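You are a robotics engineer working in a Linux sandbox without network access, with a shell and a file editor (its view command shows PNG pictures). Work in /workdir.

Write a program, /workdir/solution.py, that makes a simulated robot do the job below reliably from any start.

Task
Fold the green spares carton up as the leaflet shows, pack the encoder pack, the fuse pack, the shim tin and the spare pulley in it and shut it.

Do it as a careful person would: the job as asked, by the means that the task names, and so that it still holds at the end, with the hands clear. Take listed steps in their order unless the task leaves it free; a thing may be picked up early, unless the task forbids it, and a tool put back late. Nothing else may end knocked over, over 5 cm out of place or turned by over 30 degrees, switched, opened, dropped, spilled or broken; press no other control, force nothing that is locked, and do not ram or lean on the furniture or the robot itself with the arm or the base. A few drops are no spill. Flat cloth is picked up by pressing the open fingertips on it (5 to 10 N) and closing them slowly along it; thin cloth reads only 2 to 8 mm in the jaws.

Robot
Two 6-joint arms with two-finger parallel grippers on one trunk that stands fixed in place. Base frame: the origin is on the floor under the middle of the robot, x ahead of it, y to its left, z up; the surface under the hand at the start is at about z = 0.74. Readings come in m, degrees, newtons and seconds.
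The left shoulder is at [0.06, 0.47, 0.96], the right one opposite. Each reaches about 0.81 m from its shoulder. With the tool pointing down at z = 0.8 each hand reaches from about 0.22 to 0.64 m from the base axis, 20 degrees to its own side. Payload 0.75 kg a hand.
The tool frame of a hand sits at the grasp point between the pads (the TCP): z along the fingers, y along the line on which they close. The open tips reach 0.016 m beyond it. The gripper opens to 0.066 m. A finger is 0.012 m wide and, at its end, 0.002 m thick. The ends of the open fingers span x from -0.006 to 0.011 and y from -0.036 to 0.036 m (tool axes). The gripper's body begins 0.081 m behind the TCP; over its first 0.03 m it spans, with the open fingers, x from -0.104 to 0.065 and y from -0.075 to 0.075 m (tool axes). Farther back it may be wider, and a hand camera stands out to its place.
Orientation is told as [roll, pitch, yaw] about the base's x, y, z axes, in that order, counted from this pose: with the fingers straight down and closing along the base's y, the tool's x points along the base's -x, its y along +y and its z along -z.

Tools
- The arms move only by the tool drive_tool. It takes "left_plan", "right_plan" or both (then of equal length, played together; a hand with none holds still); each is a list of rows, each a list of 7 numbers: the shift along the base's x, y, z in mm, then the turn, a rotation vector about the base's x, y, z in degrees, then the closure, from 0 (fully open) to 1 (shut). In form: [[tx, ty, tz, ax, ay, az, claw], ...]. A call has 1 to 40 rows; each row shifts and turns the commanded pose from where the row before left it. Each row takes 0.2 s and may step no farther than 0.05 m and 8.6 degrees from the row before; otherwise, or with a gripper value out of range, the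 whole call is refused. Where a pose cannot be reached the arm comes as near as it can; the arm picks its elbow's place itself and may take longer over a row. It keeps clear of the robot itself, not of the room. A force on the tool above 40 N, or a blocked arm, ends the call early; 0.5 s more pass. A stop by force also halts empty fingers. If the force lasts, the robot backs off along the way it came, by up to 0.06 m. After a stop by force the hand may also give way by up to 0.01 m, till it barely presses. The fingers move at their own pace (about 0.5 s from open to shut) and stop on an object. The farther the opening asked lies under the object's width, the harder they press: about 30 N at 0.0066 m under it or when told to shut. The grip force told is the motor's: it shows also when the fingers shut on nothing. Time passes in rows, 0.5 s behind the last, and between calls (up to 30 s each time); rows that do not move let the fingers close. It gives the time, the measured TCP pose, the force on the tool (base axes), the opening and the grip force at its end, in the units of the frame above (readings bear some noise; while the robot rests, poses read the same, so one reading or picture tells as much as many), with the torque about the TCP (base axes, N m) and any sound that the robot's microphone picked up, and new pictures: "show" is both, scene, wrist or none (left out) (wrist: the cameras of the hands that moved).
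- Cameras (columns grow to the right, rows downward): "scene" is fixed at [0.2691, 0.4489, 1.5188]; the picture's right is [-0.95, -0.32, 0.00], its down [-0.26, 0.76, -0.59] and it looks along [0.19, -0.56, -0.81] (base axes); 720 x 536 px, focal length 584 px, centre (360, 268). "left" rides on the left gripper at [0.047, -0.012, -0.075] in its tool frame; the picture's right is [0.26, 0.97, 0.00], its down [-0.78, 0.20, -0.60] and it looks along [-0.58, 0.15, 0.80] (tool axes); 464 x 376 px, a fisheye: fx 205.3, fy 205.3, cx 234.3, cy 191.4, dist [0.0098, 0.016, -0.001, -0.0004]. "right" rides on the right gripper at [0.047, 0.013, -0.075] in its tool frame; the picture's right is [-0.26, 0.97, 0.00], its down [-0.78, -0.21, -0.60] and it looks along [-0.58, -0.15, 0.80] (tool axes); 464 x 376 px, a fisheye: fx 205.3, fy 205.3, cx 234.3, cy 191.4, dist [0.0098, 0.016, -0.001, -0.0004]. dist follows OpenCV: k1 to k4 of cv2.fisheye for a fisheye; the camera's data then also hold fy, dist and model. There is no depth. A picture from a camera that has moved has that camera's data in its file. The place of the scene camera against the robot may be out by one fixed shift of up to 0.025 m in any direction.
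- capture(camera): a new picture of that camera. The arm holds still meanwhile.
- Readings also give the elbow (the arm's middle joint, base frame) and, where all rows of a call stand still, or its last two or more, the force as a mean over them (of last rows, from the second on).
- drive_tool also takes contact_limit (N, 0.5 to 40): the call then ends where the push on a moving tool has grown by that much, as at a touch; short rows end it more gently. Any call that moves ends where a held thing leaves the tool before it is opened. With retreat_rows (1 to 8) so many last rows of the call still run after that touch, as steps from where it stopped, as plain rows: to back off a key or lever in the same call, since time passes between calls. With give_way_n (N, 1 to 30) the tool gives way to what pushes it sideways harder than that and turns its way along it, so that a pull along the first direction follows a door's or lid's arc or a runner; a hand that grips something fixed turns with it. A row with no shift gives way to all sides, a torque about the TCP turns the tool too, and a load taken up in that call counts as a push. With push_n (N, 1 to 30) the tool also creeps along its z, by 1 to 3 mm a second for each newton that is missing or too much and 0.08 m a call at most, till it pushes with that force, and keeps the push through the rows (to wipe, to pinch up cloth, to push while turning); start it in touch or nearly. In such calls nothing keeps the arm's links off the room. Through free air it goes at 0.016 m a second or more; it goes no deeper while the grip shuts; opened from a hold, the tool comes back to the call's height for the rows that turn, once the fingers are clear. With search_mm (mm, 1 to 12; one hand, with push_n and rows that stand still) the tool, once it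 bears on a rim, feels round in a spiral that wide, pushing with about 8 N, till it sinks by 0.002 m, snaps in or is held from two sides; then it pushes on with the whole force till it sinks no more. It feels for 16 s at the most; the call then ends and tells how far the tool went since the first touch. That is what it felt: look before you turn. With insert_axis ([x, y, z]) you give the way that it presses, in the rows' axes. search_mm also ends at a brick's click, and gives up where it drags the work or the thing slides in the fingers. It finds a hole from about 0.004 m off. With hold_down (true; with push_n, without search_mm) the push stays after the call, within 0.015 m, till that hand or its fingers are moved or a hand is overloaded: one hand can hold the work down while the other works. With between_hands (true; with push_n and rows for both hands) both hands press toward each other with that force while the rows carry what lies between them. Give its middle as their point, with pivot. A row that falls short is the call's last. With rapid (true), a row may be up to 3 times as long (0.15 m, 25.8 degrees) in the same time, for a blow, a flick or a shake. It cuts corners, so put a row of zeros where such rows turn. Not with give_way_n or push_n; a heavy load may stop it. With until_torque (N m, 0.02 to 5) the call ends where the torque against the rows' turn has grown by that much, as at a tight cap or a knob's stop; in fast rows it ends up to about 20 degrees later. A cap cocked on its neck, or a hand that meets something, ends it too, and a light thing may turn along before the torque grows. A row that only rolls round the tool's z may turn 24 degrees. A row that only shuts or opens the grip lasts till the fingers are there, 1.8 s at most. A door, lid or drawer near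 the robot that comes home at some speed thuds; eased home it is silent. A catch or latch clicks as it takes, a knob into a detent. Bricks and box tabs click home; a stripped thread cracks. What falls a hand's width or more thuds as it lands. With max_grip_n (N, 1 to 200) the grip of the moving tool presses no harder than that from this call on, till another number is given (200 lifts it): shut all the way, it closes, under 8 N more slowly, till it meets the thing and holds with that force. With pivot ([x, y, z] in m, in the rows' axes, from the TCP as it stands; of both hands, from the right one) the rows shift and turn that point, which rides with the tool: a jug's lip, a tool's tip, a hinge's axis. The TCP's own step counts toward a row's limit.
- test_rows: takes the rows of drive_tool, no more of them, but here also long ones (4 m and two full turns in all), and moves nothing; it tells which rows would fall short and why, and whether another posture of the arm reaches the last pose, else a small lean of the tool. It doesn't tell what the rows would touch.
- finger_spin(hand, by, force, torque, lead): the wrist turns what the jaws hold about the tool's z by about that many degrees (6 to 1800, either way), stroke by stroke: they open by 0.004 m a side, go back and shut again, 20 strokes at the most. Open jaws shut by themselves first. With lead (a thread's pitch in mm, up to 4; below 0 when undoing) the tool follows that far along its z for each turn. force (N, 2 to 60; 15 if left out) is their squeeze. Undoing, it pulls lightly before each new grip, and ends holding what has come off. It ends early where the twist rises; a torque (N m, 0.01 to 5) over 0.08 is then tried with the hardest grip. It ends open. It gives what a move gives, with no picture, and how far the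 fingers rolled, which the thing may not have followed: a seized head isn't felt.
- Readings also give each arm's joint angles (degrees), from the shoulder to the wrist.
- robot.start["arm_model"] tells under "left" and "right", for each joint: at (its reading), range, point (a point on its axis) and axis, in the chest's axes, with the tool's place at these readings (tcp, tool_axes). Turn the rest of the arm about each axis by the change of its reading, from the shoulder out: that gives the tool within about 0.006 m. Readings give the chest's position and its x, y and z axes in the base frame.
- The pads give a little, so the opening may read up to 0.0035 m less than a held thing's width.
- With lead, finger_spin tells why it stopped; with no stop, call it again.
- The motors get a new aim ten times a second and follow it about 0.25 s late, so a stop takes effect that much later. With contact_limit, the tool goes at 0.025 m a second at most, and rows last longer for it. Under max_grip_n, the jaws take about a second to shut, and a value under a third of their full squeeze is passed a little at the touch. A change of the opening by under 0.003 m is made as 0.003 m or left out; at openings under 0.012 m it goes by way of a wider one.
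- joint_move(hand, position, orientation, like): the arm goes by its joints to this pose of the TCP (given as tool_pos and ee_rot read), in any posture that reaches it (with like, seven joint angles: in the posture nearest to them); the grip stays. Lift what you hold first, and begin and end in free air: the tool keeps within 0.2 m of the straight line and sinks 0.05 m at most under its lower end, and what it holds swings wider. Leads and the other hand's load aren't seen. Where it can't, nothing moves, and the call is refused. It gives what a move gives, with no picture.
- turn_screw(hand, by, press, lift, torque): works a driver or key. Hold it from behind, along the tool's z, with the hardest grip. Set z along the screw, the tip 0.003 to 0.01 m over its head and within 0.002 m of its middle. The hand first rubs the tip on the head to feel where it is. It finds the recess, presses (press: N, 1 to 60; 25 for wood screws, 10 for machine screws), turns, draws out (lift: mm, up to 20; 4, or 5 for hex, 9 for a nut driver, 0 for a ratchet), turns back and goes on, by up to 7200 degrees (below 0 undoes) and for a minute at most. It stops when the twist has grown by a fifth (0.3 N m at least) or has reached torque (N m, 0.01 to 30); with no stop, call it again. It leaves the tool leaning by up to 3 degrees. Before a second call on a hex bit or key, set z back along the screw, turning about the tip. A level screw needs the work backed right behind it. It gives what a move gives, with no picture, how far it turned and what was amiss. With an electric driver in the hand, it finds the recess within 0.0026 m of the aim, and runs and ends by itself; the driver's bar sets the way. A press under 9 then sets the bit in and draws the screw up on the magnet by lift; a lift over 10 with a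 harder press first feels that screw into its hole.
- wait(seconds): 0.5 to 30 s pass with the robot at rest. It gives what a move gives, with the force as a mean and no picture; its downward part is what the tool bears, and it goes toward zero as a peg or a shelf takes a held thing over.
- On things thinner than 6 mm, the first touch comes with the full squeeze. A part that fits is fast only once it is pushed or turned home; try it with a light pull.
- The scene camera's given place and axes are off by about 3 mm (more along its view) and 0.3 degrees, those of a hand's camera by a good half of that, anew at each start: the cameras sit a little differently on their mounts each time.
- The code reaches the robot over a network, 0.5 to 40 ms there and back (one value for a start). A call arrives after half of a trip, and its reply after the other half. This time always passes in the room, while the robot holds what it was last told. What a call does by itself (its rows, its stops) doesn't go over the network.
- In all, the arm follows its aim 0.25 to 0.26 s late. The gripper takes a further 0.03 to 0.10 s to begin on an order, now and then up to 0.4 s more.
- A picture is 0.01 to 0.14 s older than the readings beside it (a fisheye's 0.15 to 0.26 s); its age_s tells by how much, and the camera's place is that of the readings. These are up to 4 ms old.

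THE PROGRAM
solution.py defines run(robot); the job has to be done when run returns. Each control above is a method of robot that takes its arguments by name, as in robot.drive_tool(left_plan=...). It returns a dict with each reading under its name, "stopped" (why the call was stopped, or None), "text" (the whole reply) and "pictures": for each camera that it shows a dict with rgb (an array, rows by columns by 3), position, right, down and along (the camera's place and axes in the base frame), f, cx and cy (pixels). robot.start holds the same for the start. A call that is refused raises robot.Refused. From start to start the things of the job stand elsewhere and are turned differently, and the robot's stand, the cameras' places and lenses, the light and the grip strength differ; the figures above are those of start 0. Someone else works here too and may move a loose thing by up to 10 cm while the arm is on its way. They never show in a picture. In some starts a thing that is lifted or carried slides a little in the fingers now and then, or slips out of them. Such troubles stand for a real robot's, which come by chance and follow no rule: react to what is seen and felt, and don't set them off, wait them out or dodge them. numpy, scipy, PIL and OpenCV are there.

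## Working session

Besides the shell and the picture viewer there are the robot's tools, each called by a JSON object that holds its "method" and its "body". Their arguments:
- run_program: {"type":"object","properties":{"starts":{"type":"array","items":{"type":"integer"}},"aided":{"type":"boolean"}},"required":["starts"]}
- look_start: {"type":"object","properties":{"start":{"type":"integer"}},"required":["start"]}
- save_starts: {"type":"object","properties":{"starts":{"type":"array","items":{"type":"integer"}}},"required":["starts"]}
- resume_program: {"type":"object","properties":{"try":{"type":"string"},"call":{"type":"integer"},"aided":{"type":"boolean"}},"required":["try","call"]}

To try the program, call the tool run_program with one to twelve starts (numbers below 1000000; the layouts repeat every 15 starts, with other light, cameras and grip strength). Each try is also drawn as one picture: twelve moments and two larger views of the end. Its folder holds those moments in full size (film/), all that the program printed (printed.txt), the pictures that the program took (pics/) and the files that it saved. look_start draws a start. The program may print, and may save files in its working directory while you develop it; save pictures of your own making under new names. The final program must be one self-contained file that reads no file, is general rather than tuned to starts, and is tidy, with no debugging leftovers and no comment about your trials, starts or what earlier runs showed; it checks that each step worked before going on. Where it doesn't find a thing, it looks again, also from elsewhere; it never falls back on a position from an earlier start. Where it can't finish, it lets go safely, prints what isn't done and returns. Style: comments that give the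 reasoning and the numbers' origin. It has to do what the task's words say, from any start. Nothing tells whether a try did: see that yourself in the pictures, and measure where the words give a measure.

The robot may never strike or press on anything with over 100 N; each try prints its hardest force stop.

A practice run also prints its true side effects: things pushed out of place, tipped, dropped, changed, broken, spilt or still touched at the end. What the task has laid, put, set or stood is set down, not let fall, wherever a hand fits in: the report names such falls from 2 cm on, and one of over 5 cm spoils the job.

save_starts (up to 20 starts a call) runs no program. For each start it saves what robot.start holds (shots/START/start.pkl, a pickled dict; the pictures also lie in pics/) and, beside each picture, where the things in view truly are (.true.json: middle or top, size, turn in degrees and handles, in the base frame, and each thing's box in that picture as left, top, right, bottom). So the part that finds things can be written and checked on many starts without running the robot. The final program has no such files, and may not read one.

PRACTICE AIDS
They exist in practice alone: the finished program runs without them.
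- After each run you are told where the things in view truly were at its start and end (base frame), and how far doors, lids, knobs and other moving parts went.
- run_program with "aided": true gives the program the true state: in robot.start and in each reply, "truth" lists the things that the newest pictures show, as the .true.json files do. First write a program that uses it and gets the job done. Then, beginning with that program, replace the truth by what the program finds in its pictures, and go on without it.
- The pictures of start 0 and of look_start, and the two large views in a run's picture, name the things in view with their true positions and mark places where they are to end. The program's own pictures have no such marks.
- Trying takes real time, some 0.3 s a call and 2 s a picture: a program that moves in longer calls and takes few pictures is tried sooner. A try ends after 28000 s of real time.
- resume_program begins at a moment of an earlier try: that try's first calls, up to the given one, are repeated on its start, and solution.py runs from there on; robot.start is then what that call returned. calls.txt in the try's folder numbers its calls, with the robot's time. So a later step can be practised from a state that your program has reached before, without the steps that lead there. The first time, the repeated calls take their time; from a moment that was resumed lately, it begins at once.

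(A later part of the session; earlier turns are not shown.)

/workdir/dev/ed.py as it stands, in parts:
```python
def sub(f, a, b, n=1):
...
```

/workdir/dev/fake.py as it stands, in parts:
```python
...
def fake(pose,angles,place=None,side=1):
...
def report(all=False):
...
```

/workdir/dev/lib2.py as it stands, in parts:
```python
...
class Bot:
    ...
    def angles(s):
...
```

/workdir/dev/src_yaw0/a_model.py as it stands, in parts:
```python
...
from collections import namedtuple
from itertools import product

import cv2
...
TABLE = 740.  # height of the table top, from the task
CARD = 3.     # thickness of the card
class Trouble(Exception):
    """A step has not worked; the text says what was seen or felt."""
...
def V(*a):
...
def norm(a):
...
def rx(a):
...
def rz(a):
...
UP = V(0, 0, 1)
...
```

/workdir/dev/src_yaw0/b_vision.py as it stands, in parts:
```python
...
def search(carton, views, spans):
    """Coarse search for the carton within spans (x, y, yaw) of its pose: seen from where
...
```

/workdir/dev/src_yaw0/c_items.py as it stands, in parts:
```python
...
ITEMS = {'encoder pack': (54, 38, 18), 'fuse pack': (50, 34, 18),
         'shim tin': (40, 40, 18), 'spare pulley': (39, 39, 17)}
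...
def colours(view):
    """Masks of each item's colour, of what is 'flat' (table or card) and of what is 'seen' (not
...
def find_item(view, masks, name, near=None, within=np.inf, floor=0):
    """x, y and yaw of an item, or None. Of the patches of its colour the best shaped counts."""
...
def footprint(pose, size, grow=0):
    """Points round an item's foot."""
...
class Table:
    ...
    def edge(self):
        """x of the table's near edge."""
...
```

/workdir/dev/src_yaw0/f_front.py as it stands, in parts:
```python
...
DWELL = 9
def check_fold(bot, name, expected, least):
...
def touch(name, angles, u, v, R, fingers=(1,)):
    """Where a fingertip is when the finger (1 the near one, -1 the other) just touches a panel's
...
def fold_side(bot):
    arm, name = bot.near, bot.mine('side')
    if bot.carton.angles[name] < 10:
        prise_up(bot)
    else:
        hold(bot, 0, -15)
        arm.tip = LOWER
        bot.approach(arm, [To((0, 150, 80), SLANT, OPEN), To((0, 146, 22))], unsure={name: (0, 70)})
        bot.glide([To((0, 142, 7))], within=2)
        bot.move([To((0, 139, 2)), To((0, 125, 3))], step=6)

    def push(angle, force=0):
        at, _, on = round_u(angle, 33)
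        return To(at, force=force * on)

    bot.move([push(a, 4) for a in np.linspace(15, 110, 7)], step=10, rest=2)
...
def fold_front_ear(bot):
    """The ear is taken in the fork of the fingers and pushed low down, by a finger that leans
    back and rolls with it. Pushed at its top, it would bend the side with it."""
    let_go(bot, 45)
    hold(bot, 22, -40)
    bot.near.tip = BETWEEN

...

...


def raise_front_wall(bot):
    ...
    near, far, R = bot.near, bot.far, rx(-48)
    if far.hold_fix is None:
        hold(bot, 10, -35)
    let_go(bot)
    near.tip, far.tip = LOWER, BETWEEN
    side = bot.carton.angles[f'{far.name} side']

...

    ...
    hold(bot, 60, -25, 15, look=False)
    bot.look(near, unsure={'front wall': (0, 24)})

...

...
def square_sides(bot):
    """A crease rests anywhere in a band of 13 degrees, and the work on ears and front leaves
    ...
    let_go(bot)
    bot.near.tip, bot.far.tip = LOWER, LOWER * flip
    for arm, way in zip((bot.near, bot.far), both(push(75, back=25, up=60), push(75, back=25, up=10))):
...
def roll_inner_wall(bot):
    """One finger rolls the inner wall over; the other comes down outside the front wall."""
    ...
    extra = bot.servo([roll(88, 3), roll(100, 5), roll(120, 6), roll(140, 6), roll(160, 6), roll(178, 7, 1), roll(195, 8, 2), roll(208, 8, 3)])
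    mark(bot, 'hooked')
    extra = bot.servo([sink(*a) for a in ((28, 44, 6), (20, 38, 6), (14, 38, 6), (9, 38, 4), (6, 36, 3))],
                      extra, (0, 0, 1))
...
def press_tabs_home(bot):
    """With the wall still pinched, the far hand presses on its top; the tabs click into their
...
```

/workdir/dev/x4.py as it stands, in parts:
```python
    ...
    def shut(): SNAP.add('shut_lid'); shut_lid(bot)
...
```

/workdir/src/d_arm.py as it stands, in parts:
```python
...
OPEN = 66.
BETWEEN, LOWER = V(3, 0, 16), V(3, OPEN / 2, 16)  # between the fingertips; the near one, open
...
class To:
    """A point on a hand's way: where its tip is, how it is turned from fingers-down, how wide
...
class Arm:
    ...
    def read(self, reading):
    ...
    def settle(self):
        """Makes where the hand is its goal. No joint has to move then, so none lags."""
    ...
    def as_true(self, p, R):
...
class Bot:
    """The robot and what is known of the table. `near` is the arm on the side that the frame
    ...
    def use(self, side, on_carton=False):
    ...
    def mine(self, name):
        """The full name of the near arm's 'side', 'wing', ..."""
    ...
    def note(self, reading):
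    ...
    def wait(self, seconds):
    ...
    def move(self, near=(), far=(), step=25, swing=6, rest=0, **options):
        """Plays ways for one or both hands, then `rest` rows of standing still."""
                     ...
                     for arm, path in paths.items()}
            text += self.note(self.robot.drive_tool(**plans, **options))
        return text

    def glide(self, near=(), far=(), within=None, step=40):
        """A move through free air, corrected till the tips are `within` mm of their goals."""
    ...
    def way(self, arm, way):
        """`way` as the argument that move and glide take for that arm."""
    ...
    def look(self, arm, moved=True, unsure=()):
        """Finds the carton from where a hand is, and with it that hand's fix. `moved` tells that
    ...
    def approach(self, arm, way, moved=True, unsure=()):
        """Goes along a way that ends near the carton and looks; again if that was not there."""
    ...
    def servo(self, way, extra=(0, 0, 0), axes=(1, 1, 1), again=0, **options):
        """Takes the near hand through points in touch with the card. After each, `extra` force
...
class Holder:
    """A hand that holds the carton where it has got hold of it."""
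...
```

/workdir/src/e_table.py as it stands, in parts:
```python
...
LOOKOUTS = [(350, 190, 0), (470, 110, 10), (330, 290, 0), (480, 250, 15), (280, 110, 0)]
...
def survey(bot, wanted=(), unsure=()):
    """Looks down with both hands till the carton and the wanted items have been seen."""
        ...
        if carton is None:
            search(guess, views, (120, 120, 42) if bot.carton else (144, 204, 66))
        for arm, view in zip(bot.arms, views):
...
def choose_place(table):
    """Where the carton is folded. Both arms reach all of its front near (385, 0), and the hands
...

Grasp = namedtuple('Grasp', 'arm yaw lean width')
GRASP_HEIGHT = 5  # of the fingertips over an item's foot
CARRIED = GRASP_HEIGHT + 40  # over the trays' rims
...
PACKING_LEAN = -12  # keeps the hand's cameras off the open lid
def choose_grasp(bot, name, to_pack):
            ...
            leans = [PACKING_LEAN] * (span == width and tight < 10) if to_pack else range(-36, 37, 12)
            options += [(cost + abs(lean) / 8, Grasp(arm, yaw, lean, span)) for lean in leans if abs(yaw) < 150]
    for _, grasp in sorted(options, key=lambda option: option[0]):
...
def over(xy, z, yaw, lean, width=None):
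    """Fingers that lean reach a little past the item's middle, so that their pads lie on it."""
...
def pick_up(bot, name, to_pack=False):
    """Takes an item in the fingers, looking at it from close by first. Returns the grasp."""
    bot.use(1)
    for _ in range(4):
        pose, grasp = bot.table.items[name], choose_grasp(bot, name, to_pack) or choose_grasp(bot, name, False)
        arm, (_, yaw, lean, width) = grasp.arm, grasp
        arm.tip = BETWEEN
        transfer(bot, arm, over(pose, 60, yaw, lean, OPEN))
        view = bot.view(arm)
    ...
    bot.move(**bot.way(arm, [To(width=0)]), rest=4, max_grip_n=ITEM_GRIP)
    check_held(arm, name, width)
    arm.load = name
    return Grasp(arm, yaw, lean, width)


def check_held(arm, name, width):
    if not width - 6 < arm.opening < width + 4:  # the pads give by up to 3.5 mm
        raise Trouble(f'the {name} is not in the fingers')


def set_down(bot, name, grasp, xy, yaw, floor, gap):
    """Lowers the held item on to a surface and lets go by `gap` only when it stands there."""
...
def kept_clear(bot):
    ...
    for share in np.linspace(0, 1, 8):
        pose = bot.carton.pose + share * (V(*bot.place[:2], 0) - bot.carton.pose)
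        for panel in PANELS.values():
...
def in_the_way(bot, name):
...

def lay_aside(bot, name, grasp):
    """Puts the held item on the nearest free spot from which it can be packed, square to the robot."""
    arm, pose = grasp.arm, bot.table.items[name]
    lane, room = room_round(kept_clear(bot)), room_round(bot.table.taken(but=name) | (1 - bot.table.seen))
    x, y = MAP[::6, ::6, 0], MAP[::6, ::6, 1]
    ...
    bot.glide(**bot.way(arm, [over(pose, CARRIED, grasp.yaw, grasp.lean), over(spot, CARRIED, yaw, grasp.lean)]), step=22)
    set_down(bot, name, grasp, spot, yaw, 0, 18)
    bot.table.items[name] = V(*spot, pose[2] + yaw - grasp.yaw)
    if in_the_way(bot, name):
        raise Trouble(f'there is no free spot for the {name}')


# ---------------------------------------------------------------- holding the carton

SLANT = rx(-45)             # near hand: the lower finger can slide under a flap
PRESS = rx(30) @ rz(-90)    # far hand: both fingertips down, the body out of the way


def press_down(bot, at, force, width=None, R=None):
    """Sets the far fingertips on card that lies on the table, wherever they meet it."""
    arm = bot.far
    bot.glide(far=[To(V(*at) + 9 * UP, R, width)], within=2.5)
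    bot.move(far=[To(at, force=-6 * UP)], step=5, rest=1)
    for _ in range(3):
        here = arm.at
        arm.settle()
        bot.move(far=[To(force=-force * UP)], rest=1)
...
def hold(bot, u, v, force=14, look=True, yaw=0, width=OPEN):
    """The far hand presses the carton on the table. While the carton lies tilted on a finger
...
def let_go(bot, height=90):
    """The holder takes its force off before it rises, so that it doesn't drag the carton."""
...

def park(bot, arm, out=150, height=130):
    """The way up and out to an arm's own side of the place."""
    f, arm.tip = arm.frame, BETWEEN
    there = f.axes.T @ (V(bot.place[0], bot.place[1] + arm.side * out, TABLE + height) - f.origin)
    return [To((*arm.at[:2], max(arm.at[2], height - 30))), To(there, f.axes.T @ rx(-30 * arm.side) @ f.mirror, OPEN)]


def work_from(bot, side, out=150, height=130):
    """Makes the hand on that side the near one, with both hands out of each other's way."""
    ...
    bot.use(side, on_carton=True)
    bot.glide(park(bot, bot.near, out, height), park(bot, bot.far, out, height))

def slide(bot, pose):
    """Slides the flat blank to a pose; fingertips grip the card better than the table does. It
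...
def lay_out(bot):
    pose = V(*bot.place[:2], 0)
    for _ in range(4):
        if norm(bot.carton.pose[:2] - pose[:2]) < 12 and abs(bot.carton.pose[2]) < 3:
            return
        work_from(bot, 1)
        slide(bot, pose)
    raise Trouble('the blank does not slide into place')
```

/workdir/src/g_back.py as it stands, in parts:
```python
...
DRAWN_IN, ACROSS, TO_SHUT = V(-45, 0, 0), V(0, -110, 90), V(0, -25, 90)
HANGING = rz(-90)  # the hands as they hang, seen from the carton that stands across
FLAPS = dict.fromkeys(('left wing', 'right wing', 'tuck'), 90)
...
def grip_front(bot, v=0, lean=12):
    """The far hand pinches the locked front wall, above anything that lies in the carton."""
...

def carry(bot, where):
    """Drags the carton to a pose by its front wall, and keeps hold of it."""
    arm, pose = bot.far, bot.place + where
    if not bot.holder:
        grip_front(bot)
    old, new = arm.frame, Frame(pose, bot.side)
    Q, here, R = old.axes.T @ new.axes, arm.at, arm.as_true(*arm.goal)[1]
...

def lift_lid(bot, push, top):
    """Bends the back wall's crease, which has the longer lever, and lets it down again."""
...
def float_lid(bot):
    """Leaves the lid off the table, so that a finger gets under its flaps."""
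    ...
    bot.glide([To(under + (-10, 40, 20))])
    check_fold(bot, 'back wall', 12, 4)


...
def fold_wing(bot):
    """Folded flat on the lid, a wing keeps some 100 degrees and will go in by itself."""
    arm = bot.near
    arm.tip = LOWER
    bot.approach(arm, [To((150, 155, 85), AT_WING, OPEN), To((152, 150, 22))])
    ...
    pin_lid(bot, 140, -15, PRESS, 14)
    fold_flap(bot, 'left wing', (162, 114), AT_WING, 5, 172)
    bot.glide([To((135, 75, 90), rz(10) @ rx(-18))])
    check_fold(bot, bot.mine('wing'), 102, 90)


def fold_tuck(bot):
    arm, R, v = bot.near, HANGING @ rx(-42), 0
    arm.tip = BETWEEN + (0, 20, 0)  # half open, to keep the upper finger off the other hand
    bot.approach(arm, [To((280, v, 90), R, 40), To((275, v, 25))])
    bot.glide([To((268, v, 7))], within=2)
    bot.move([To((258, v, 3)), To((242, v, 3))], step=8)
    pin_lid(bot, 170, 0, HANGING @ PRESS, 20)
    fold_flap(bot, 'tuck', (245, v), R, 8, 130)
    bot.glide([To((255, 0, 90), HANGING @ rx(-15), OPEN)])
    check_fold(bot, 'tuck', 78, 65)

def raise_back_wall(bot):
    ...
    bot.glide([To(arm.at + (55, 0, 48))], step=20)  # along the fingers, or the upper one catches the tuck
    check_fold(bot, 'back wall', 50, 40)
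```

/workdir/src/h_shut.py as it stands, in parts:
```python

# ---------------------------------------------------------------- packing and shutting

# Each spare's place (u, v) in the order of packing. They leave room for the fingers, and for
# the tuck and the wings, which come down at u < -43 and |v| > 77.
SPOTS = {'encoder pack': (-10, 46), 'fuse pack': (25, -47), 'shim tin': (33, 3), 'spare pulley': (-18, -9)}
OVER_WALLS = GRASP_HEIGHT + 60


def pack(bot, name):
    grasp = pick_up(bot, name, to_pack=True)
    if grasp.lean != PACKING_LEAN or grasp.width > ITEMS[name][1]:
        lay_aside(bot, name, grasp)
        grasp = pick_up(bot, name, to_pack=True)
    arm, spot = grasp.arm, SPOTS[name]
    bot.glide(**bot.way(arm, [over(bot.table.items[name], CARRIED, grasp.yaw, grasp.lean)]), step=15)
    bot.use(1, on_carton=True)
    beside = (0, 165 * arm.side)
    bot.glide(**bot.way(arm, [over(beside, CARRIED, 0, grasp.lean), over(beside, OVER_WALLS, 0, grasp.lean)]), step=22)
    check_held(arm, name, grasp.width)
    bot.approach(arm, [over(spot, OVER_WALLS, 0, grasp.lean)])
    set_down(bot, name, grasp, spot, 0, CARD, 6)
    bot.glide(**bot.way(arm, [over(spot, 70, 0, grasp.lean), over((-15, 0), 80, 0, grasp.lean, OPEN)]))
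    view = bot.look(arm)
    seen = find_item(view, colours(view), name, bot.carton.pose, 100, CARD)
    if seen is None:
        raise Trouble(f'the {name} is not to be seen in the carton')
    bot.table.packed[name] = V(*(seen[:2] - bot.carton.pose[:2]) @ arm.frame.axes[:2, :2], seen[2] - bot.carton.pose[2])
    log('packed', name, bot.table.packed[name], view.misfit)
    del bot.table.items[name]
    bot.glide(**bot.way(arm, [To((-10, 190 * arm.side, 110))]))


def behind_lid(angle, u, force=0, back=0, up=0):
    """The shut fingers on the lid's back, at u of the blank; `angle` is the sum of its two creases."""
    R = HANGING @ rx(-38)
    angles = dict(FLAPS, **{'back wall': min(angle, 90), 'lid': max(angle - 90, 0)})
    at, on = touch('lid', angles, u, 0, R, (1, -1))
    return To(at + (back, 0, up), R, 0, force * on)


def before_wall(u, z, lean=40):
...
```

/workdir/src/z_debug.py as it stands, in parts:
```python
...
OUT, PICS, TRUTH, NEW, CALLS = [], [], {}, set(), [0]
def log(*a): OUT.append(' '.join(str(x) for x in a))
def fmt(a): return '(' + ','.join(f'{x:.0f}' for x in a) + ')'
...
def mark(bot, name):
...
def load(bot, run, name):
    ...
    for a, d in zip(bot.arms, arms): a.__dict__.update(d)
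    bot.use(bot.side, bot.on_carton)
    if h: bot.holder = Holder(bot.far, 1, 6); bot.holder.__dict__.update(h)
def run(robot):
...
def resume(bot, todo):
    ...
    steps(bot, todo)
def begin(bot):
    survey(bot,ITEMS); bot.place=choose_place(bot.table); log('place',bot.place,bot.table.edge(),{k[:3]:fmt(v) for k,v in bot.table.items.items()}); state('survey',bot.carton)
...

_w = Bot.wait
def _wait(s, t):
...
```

View /tmp/m.png

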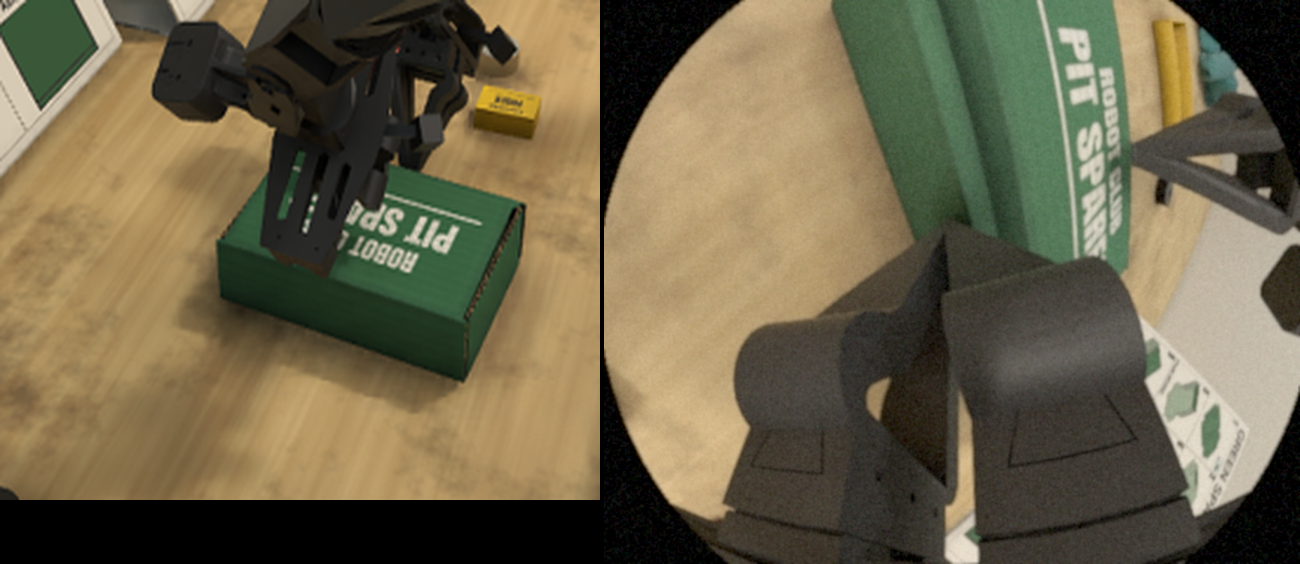

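```bash
cd /workdir; python3 - <<'E'
exec(open('/workdir/dev/ed.py').read())
# ---- arms
sub('D','''            text += self.note(self.robot.drive_tool(**plans, **options))
''','''            try:
                reading = self.robot.drive_tool(**plans, **options)
            except self.robot.Refused as refusal:
                reading = dict(self.robot.wait(seconds=0.5), stopped=str(refusal))
            text += self.note(reading)
''')
# ---- table
sub('E',"search(guess, views, (120, 120, 42) if bot.carton else (144, 204, 66))","search(guess, views, (120, 120, 42) if bot.carton and (x, y, lean) == LOOKOUTS[0] else (144, 204, 90))")
sub('E',"Grasp = namedtuple('Grasp', 'arm yaw lean width')","Grasp = namedtuple('Grasp', 'arm name yaw lean width')")
sub('E',"Grasp(arm, yaw, lean, span)","Grasp(arm, name, yaw, lean, span)")
sub('E',"arm, (_, yaw, lean, width) = grasp.arm, grasp","arm, _, yaw, lean, width = grasp")
sub('E','''    check_held(arm, name, width)
    arm.load = name
    return Grasp(arm, yaw, lean, width)


def check_held(arm, name, width):
    if not width - 6 < arm.opening < width + 4:  # the pads give by up to 3.5 mm
        raise Trouble(f'the {name} is not in the fingers')


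def set_down(bot, name, grasp, xy, yaw, floor, gap):''','''    arm.load = grasp._replace(yaw=yaw)
    check_held(arm.load)
    return arm.load


def is_held(grasp):
    return grasp.width - 6 < grasp.arm.opening < grasp.width + 4  # the pads give by up to 3.5 mm


def check_held(grasp):
    if not is_held(grasp):
        raise Trouble(f'the {grasp.name} is not in the fingers')


def set_down(bot, grasp, xy, yaw, floor, gap):''')
sub('E',"    check_held(arm, name, grasp.width)\n    down","    check_held(grasp)\n    down")
sub('E','def lay_aside(bot, name, grasp):','def lay_aside(bot, grasp):')
sub('E',"    arm, pose = grasp.arm, bot.table.items[name]\n    lane","    arm, name, pose = grasp.arm, grasp.name, bot.table.items[grasp.name]\n    lane")
sub('E',"set_down(bot, name, grasp, spot, yaw, 0, 18)","set_down(bot, grasp, spot, yaw, 0, 18)")
sub('E',"V(*bot.place[:2], 0) - bot.carton.pose","bot.place - bot.carton.pose")
sub('E','''        raise Trouble(f'there is no free spot for the {name}')
''','''        raise Trouble(f'there is no free spot for the {name}')


def make_room(bot):
    """Lays aside the items that lie where the carton is to be folded. Someone may move one
    meanwhile, so it ends with a look that finds none there."""
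    for _ in range(4):
        survey(bot, ITEMS)
        if bot.place is None:
            bot.place = choose_place(bot.table)
        names = [name for name in ITEMS if in_the_way(bot, name)]
        if not names:
            return
        for name in names:
            lay_aside(bot, pick_up(bot, name))
    raise Trouble('the items do not stay aside')
''')
sub('E','def park(bot, arm, out=150, height=130):\n    """The way up and out to an arm\'s own side of the place."""','def park(bot, arm):\n    """The way up and out to an arm\'s own side of the place, clear of the open lid."""')
sub('E',"bot.place[1] + arm.side * out, TABLE + height)","bot.place[1] + arm.side * 200, TABLE + 150)")
sub('E',"max(arm.at[2], height - 30))), To(there, f.axes.T","max(arm.at[2], 110))), To(there, f.axes.T")
sub('E','def work_from(bot, side, out=150, height=130):','def work_from(bot, side):')
sub('E',"park(bot, bot.near, out, height), park(bot, bot.far, out, height)","park(bot, bot.near), park(bot, bot.far)")
sub('E','''    pose = V(*bot.place[:2], 0)
    for _ in range(4):
        if norm(bot.carton.pose[:2] - pose[:2]) < 12 and abs(bot.carton.pose[2]) < 3:
            return
        work_from(bot, 1)
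        slide(bot, pose)''','''    for _ in range(4):
        if norm(bot.carton.pose[:2] - bot.place[:2]) < 12 and abs(bot.carton.pose[2]) < 3:
            return
        work_from(bot, 1)
        slide(bot, bot.place)''')
# ---- front
sub('F',"unsure={name: (0, 70)})","unsure={name: (0, 105)})")
sub('F','''    let_go(bot, 45)
    hold(bot, 22, -40)''','''    hold(bot, 22, -40)''')
sub('F','''    if far.hold_fix is None:
        hold(bot, 10, -35)
    let_go(bot)
''','')
sub('F',"unsure={'front wall': (0, 24)})","unsure={'front wall': (0, bot.carton.angles['front wall'] + 24)})")
sub('F','''    let_go(bot)
    bot.near.tip, bot.far.tip = LOWER, LOWER * flip''','''    bot.near.tip, bot.far.tip = LOWER, LOWER * flip''')
sub('F',"    mark(bot, 'hooked')\n","")
s=open('/workdir/src/f_front.py').read()
open('/workdir/src/f_front.py','w').write(s+'''

def lock_front(bot):
    square_sides(bot)
    roll_inner_wall(bot)
    press_tabs_home(bot)
''')
# ---- back
sub('G','''def carry(bot, where):
    """Drags the carton to a pose by its front wall, and keeps hold of it."""
    arm, pose = bot.far, bot.place + where
    if not bot.holder:
        grip_front(bot)
''','''def carry(bot, where):
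    """Drags the carton to a pose by its front wall, and keeps hold of it."""
    arm, pose = bot.far, bot.place + where
    grip_front(bot)
''')
sub('G','''def lift_lid(bot, push, top):''','''def bring(bot, where):
    """Carries the carton to a pose unless it is seen to stand there."""
    for _ in range(3):
        off = bot.carton.pose - bot.place - where
        if norm(off[:2]) < 18 and abs(off[2]) < 8:
            return
        carry(bot, where)
        let_go(bot)
        bot.look(bot.far)
    raise Trouble('the carton does not go where it is carried')


def lift_lid(bot, push, top):''')
sub('G','''    """Folded flat on the lid, a wing keeps some 100 degrees and will go in by itself."""
    arm = bot.near
''','''    """It is left leaning in by some 6 degrees, and will go inside the wall by itself."""
    arm = bot.near
    if bot.carton.angles['back wall'] < 3:
        float_lid(bot)
''')
sub('G',"AT_WING, 5, 172)","AT_WING, 5, 162)")
sub('G',"bot.mine('wing'), 102, 90)","bot.mine('wing'), 97, 90)")
sub('G','''def fold_tuck(bot):
    arm, R, v = bot.near, HANGING @ rx(-42), 0
''','''def fold_tuck(bot):
    """It is left some 20 degrees short of square: its spring against the front wall is what
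    keeps the lid shut."""
    bring(bot, ACROSS)
    arm, R, v = bot.near, HANGING @ rx(-42), 0
''')
sub('G',"R, 8, 130)","R, 8, 112)")
sub('G',"'tuck', 78, 65)","'tuck', 68, 55)")
sub('G',"    check_fold(bot, 'back wall', 50, 40)\n","    check_fold(bot, 'back wall', 48, 35)\n")
sub('G',"    check_fold(bot, 'back wall', 12, 4)\n","    check_fold(bot, 'back wall', 10, 3)\n    bot.glide(far=park(bot, far))\n")
open('/workdir/src/h_shut.py','w').write('''
# ---------------------------------------------------------------- packing and shutting

# Each spare's place (u, v) in the order of packing. They leave room for the fingers, and for
# the tuck and the wings, which come down outside ROOM (least u, most u, most |v|).
SPOTS = {'encoder pack': (-10, 46), 'fuse pack': (25, -47), 'shim tin': (33, 3), 'spare pulley': (-18, -9)}
ROOM = -45, 58, 80
OVER_WALLS = GRASP_HEIGHT + 58


def in_carton(bot, pose):
    """A pose on the table as seen from the carton."""
    return V(*(pose[:2] - bot.carton.pose[:2]) @ rz(bot.carton.pose[2])[:2, :2], pose[2] - bot.carton.pose[2])


def fits(name, pose, margin=0):
    rim = footprint(pose, ITEMS[name], margin)
    return rim[:, 0].min() > ROOM[0] and rim[:, 0].max() < ROOM[1] and abs(rim[:, 1]).max() < ROOM[2]


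def free_spot(bot, name):
    """The item's own spot, or the nearest one that the items already packed leave free."""
    others = [footprint(pose, ITEMS[other]).astype('f4') for other, pose in bot.table.packed.items()]

    def cost(spot):
        fingers = np.add(spot, np.outer((1, -1), (0, ITEMS[name][1] / 2 + 6)))
        rim = np.r_[footprint(V(*spot, 0), ITEMS[name]), fingers, [spot]]
        gap = min((-cv2.pointPolygonTest(other, tuple(p), True) for other in others for p in rim), default=4)
        return norm(np.subtract(spot, SPOTS[name])) + 30 * max(0, 4 - gap)

    return min((spot for spot in product(range(-22, 37, 2), range(-52, 53, 2)) if fits(name, V(*spot, 0), 3)), key=cost)


def pack(bot, name):
    bring(bot, DRAWN_IN)
    seen = bot.table.items[name]
    if not fits(name, in_carton(bot, seen)):  # else it has slipped out just over its place
        seen = put_in(bot, name)
    if not fits(name, in_carton(bot, seen), -3):
        raise Trouble(f'the {name} lies in the way of the lid')
    bot.table.packed[name] = in_carton(bot, seen)
    del bot.table.items[name]


def put_in(bot, name):
    """Sets an item in the carton. Returns where it is seen to lie then."""
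    grasp = pick_up(bot, name, to_pack=True)
    if grasp.lean != PACKING_LEAN or grasp.width > ITEMS[name][1]:
        lay_aside(bot, grasp)
        grasp = pick_up(bot, name, to_pack=True)
    arm, lean, spot = grasp.arm, grasp.lean, free_spot(bot, name)
    bot.glide(**bot.way(arm, [over(bot.table.items[name], CARRIED, grasp.yaw, lean)]), step=15)
    bot.use(1, on_carton=True)
    beside = (0, 165 * arm.side)
    bot.glide(**bot.way(arm, [over(beside, CARRIED, 0, lean), over(beside, OVER_WALLS, 0, lean)]), step=22)
    check_held(grasp)
    bot.approach(arm, [over(spot, OVER_WALLS, 0, lean)])
    set_down(bot, grasp, spot, 0, CARD, 6)
    bot.glide(**bot.way(arm, [over(spot, 70, 0, lean), over((-15, 0), 80, 0, lean, OPEN)]))
    view = bot.look(arm)
    seen = find_item(view, colours(view), name, bot.carton.pose, 100, CARD)
    if seen is None:
        raise Trouble(f'the {name} is not to be seen in the carton')
    return seen


def behind_lid(angle, u, force=0, back_wall=90):
    """The shut fingers on the lid's back, at u of the blank; `angle` is the sum of its two creases."""
    R, back_wall = HANGING @ rx(-38), min(angle, back_wall)
    at, on = touch('lid', dict(FLAPS, **{'back wall': back_wall, 'lid': angle - back_wall}), u, 0, R, (1, -1))
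    return To(at, R, 0, force * on)


def get_behind_lid(bot):
    """Returns the lid's slope."""
    def slope():
        return bot.carton.angles['back wall'] + bot.carton.angles['lid']

    def behind(back, up, width=0):
        to = behind_lid(slope(), 198, back_wall=bot.carton.angles['back wall'])
        return To(to.at + (back, 0, up), to.R, width)

    bot.near.tip = BETWEEN
    unsure = {name: (max(0, bot.carton.angles[name] - 18), bot.carton.angles[name] + 18) for name in ('back wall', 'lid')}
    bot.approach(bot.near, [behind(55, 60, OPEN), behind(50, 40, OPEN)], unsure=unsure)
    bot.glide([behind(45, 35), behind(18, 3)], step=20)
    return slope()


def crease_lid(bot):
    """Bending the lid's crease would tip the carton over, so its front wall is pinched for the
    first 45 degrees, from aside, out of the flaps' way."""
    bring(bot, TO_SHUT)
    grip_front(bot, 55, -40)
    start = get_behind_lid(bot)
    bot.move([behind_lid(a, 198, 1.5) for a in np.r_[start:88:8, 88]], step=12)
    bot.servo([behind_lid(a, 196, 3) for a in (95, 105, 115, 125, 135)])
    bot.wait(DWELL)
    bot.move([behind_lid(a, 196) for a in range(125, 60, -10)], step=12)
    bot.holder, out = None, bot.far.at + 45 * bot.far.as_true(*bot.far.goal)[1][:, 2]
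    bot.move(far=[To(width=20), To(), To(out)], step=10)
    bot.glide([To(bot.near.at + (30, 0, 25))])
    bot.carton.angles.update({'back wall': 54, 'lid': 24})


def shut_lid(bot):
    """The far hand stands before the carton against the push on the lid, and in between it
    pushes the tuck in behind the front wall."""
    def press(angle, force=0):
        """Near the crease the push cannot tip the carton, and is hard enough to hold it."""
        return behind_lid(angle, np.interp(angle, (80, 110), (190, 152)), force)

    def before(u, z, lean=40):
        """The shut far fingers, clear of the tuck's swing. At a lean of 22 their face is upright."""
        return To((u - 2, 0, z), HANGING @ rx(lean), 0)

    bring(bot, TO_SHUT)
    start = get_behind_lid(bot)
    bot.far.tip = BETWEEN
    bot.approach(bot.far, [To((-100, 0, 120), before(0, 0).R, OPEN), To((-85, 0, 80))], moved=False)
    bot.glide(far=[before(-78, 70), before(-70, 38)], step=20)
    bot.move(far=[before(-63, 38)], step=5)
    bot.holder = Holder(bot.far, 0, 10)
    extra = bot.servo([press(a, np.interp(a, (80, 110, 130), (0.5, 3, 5))) for a in np.r_[min(start, 110):145:8, 149]])
    bot.holder = None
    bot.move(far=[before(-68, 39), before(-68, 51), before(-60, 51, 24)], step=6, rest=1)
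    snap(bot, 'far')
    bot.move(far=[To(before(-47, 51).at, force=(3, 0, 0))], step=4, rest=2)
    snap(bot, 'far')
    extra = bot.servo([press(a, 4) for a in (155, 161, 166)], extra)
    snap(bot, 'far')
    bot.move(far=[before(-70, 53, 32), before(-70, 38), before(-63, 38)], step=6)
    snap(bot, 'far')
    bot.holder = Holder(bot.far, 0, 10)
    bot.servo([press(a, 6) for a in (171, 175, 178)], extra)
    bot.move([press(180, f) for f in (9, 13)], rest=4)
    bot.wait(DWELL)
    bot.holder = None
    bot.move([press(180), To(press(180).at + 25 * UP)], [before(-66, 38), before(-80, 45)], step=4)
    bot.carton.angles.update({'back wall': 88, 'lid': 90, 'tuck': 90})
    bot.glide([To((110, 0, 120), width=OPEN)], [To((-120, 0, 90), width=OPEN)])
    bot.wait(DWELL)
    bot.look(bot.far, unsure={'lid': (30, 92)})
    if bot.carton.angles['back wall'] + bot.carton.angles['lid'] < 173:
        raise Trouble('the lid has not stayed shut')
''')
open('/workdir/src/i_run.py','w').write('''

# ---------------------------------------------------------------- the job

TRIES = 4
SIDES = ['left side', 'right side']

# What each step does, the side of the hand that does it, how, and the creases it may leave anywhere.
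Step = namedtuple('Step', 'what side do creases')
STEPS = [
    Step('clear a place', 0, make_room, []),
    Step('slide the blank there', 0, lay_out, []),
    Step('fold the right side up', -1, fold_side, SIDES),
    Step('fold the left side up', 1, fold_side, SIDES + ['left front ear', 'left back ear']),
    Step('fold the left front ear in', 1, fold_front_ear, ['left side', 'left front ear']),
    Step('fold the right front ear in', -1, fold_front_ear, ['right side', 'right front ear']),
    Step('fold the front wall up', -1, raise_front_wall, ['front wall']),
    Step('roll the inner wall in and lock it', -1, lock_front, ['front wall', 'wall top', 'inner wall']),
    Step('fold the right back ear in', -1, fold_back_ear, ['right back ear']),
    Step('fold the left back ear in', 1, fold_back_ear, ['left back ear']),
    Step('fold the left wing', 1, fold_wing, ['back wall', 'left wing']),
    Step('fold the right wing', -1, fold_wing, ['back wall', 'right wing']),
    Step('fold the tuck', 1, fold_tuck, ['back wall', 'tuck']),
    Step('fold the back wall up', 1, raise_back_wall, ['back wall']),
    *(Step(f'pack the {name}', 1, partial(pack, name=name), []) for name in SPOTS),
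    Step('crease the lid', 1, crease_lid, ['back wall', 'lid']),
    Step('shut the lid', 1, shut_lid, ['back wall', 'lid']),
]


def put_back(bot, grasp):
    """Returns an item that is still in the fingers to where it was taken from."""
    arm, pose = grasp.arm, bot.table.items[grasp.name]
    bot.use(1)
    bot.glide(**bot.way(arm, [To((*arm.at[:2], OVER_WALLS)), over(pose, OVER_WALLS, grasp.yaw, grasp.lean)]), step=15)
    set_down(bot, grasp, pose, grasp.yaw, 0, 18)


def clear_hands(bot):
    """Takes all force off, lets go and draws each hand back along its fingers."""
    bot.holder = None
    for arm in bot.arms:
        arm.settle()
    with suppress(Trouble):
        bot.move([To()], [To()])
    for arm in (bot.near, bot.far):
        if arm.load and is_held(arm.load):
            with suppress(Trouble):
                put_back(bot, arm.load)
        arm.load, width = None, min(OPEN, arm.opening + 14 * (arm.opening > 3))
        with suppress(Trouble):
            bot.move(**bot.way(arm, [To(width=width), To(), To(arm.at + 70 * arm.as_true(*arm.goal)[1][:, 2])]),
                     step=10, max_grip_n=200)


def attempt(bot, step):
    """Does a step. If it goes wrong, the hands draw back, look at everything anew and try again."""
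    for tried in range(TRIES):
        try:
            if tried:
                clear_hands(bot)
                survey(bot, set(ITEMS) - set(bot.table.packed), dict.fromkeys(step.creases, (-45 * ('ear' in step.what), 105)))
            if step.side:
                work_from(bot, step.side)
            step.do(bot)
            return True
        except Trouble as trouble:
            print(f'Trying to {step.what}: {trouble}')
    return False


def run(robot):
    bot = Bot(robot)
    done = len(list(takewhile(partial(attempt, bot), STEPS)))
    if done < len(STEPS):
        clear_hands(bot)
        print('Not done:', '; '.join(step.what for step in STEPS[done:]))
    else:
        print('The carton is folded, packed and shut.')
    with suppress(Trouble):
        if bot.place is not None:
            work_from(bot, 1)
''')
sub('A',"from itertools import product\n","from contextlib import suppress\nfrom functools import partial\nfrom itertools import product, takewhile\n")
# ---- debug
s=open('/workdir/src/z_debug.py').read()
a=s.index('def begin(bot)'); b=s.index('_w = Bot.wait')
s=s[:a]+s[b:]+'''
def print(*a):
    e = sys.exc_info()[1]
    log('Again', *a, *([f'{f.name}:{f.lineno}' for f in traceback.extract_tb(e.__traceback__)[1:4]] if e else []))
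import sys
KEYS = 'aside out side1 side2 ear1 ear2 front locked bear1 bear2 wing1 wing2 tuck back penc pfus pshi pspa crease shut'.split()
def job(bot, last='shut', skip=()):
    def one(key, step):
        if key in skip: return
        if not attempt(bot, step): raise Trouble('gave up: ' + step.what)
        if key == 'aside': log('place', bot.place, bot.table.edge(), {k[:3]: fmt(v) for k, v in bot.table.items.items()})
        if key == 'pspa': log('packed', {k[:3]: fmt(v) for k, v in bot.table.packed.items()})
    resume(bot, [(k, partial(one, k, s)) for k, s in zip(KEYS, STEPS)][:KEYS.index(last) + 1])
    if last == 'shut': snap(bot, 'far', 'end'); bot.wait(30); snap(bot, 'far', 'end+30'); work_from(bot, 1)
'''
s=s.replace("    bot.use(bot.side, bot.on_carton)\n    if h:","    bot.use(bot.side, bot.on_carton); bot.place = V(*bot.place[:2], 0)\n    if h:")
open('/workdir/src/z_debug.py','w').write(s)
E
cat > /tmp/t.py <<'E'
import builtins
exec(open('/workdir/dev/fake.py').read()); print=builtins.print
def snap(*a): pass
for x,y in ((385,0),(395,50)):
  b=fake((x,y,0),{}); b.place=V(x,y,0); print('=====',x,y)
  for k,s in zip(KEYS,STEPS):
    if k in ('aside','out') or k[0]=='p': continue
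    if k=='crease': b.table.packed={1:1}; carry(b,DRAWN_IN)
    try: work_from(b,s.side); s.do(b)
    except Trouble as e: print('FAIL',e)
    OUT[:]=[l for l in OUT if 'JOINT' in l or 'hands' in l or 'table' in l or 'platf' in l]
    print('--',k); report()
E
python3 /tmp/t.py 2>&1 | cut -c1-130 | grep -B1 -v '^--'
```

```text
===== 385 0
--
-- ear1
   !!JOINT sweep_ear:1408 left (-59,46,75,17,64,-168) d514 jump4 1
-- ear2
   !!JOINT sweep_ear:1408 right (59,46,75,-17,64,168) d514 jump4 1
-- front
[0] raise_front_wall:1444 R(-140,100,26) w66/0 click !!NEAR {'r-platform': 7}
[0] raise_front_wall:1445 R(-140,98,12) w66/0 L(-35,-104,52) w33/0 click !!NEAR {'r-platform': 7}
[0] raise_front_wall:1448 R(-140,72,4) w66/0 click !!NEAR {'r-platform': 7}
[0] raise_front_wall:1458 R(-111,72,51) f(3,0,2) w66/0 click !!NEAR {'r-platform': 5}
--
-- shut
===== 395 50
--
-- ear1
   !!JOINT sweep_ear:1408 left (-55,40,87,19,57,-166) d478 jump3 1
-- ear2
   !!JOINT sweep_ear:1408 right (61,56,55,-16,74,166) d563 jump4 1
--
-- bear2
   !!JOINT work_from:1253 right (44,56,37,11,76,42) d591 jump4 1
-- wing1
   !!JOINT pin_lid:1655 right (43,65,43,27,54,120) d583 jump0 5
   !!JOINT press_down:1204 right (43,66,42,27,54,120) d584 jump1 1
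   !!JOINT press_down:1205 right (43,67,42,27,53,120) d584 jump1 2
   !!JOINT press_down:1209 right (43,67,42,27,53,120) d584 jump0 2
   !!JOINT fold_flap:1666 right (43,67,42,27,53,120) d584 jump0 1
   !!JOINT fold_flap:1672 right (43,62,44,27,55,121) d581 jump1 9
-- wing2
   !!JOINT fold_wing:1687 right (44,59,34,11,72,52) d594 jump19 1
-- tuck
   !!JOINT work_from:1253 right (44,59,32,11,74,53) d596 jump2 1
   !!JOINT pin_lid:1655 right (54,63,47,23,47,132) d576 jump0 2
   !!JOINT press_down:1204 right (54,63,47,23,47,132) d577 jump1 1
   !!JOINT press_down:1205 right (54,64,47,24,46,131) d578 jump1 2
   !!JOINT press_down:1209 right (54,64,47,24,46,131) d578 jump0 3
   !!JOINT fold_flap:1666 right (54,64,47,24,46,131) d578 jump0 1
   !!JOINT fold_flap:1672 right (54,62,47,23,47,132) d576 jump1 8
--
-- crease
   !!JOINT let_go:1239 right (48,59,35,9,94,48) d593 jump5 1
```

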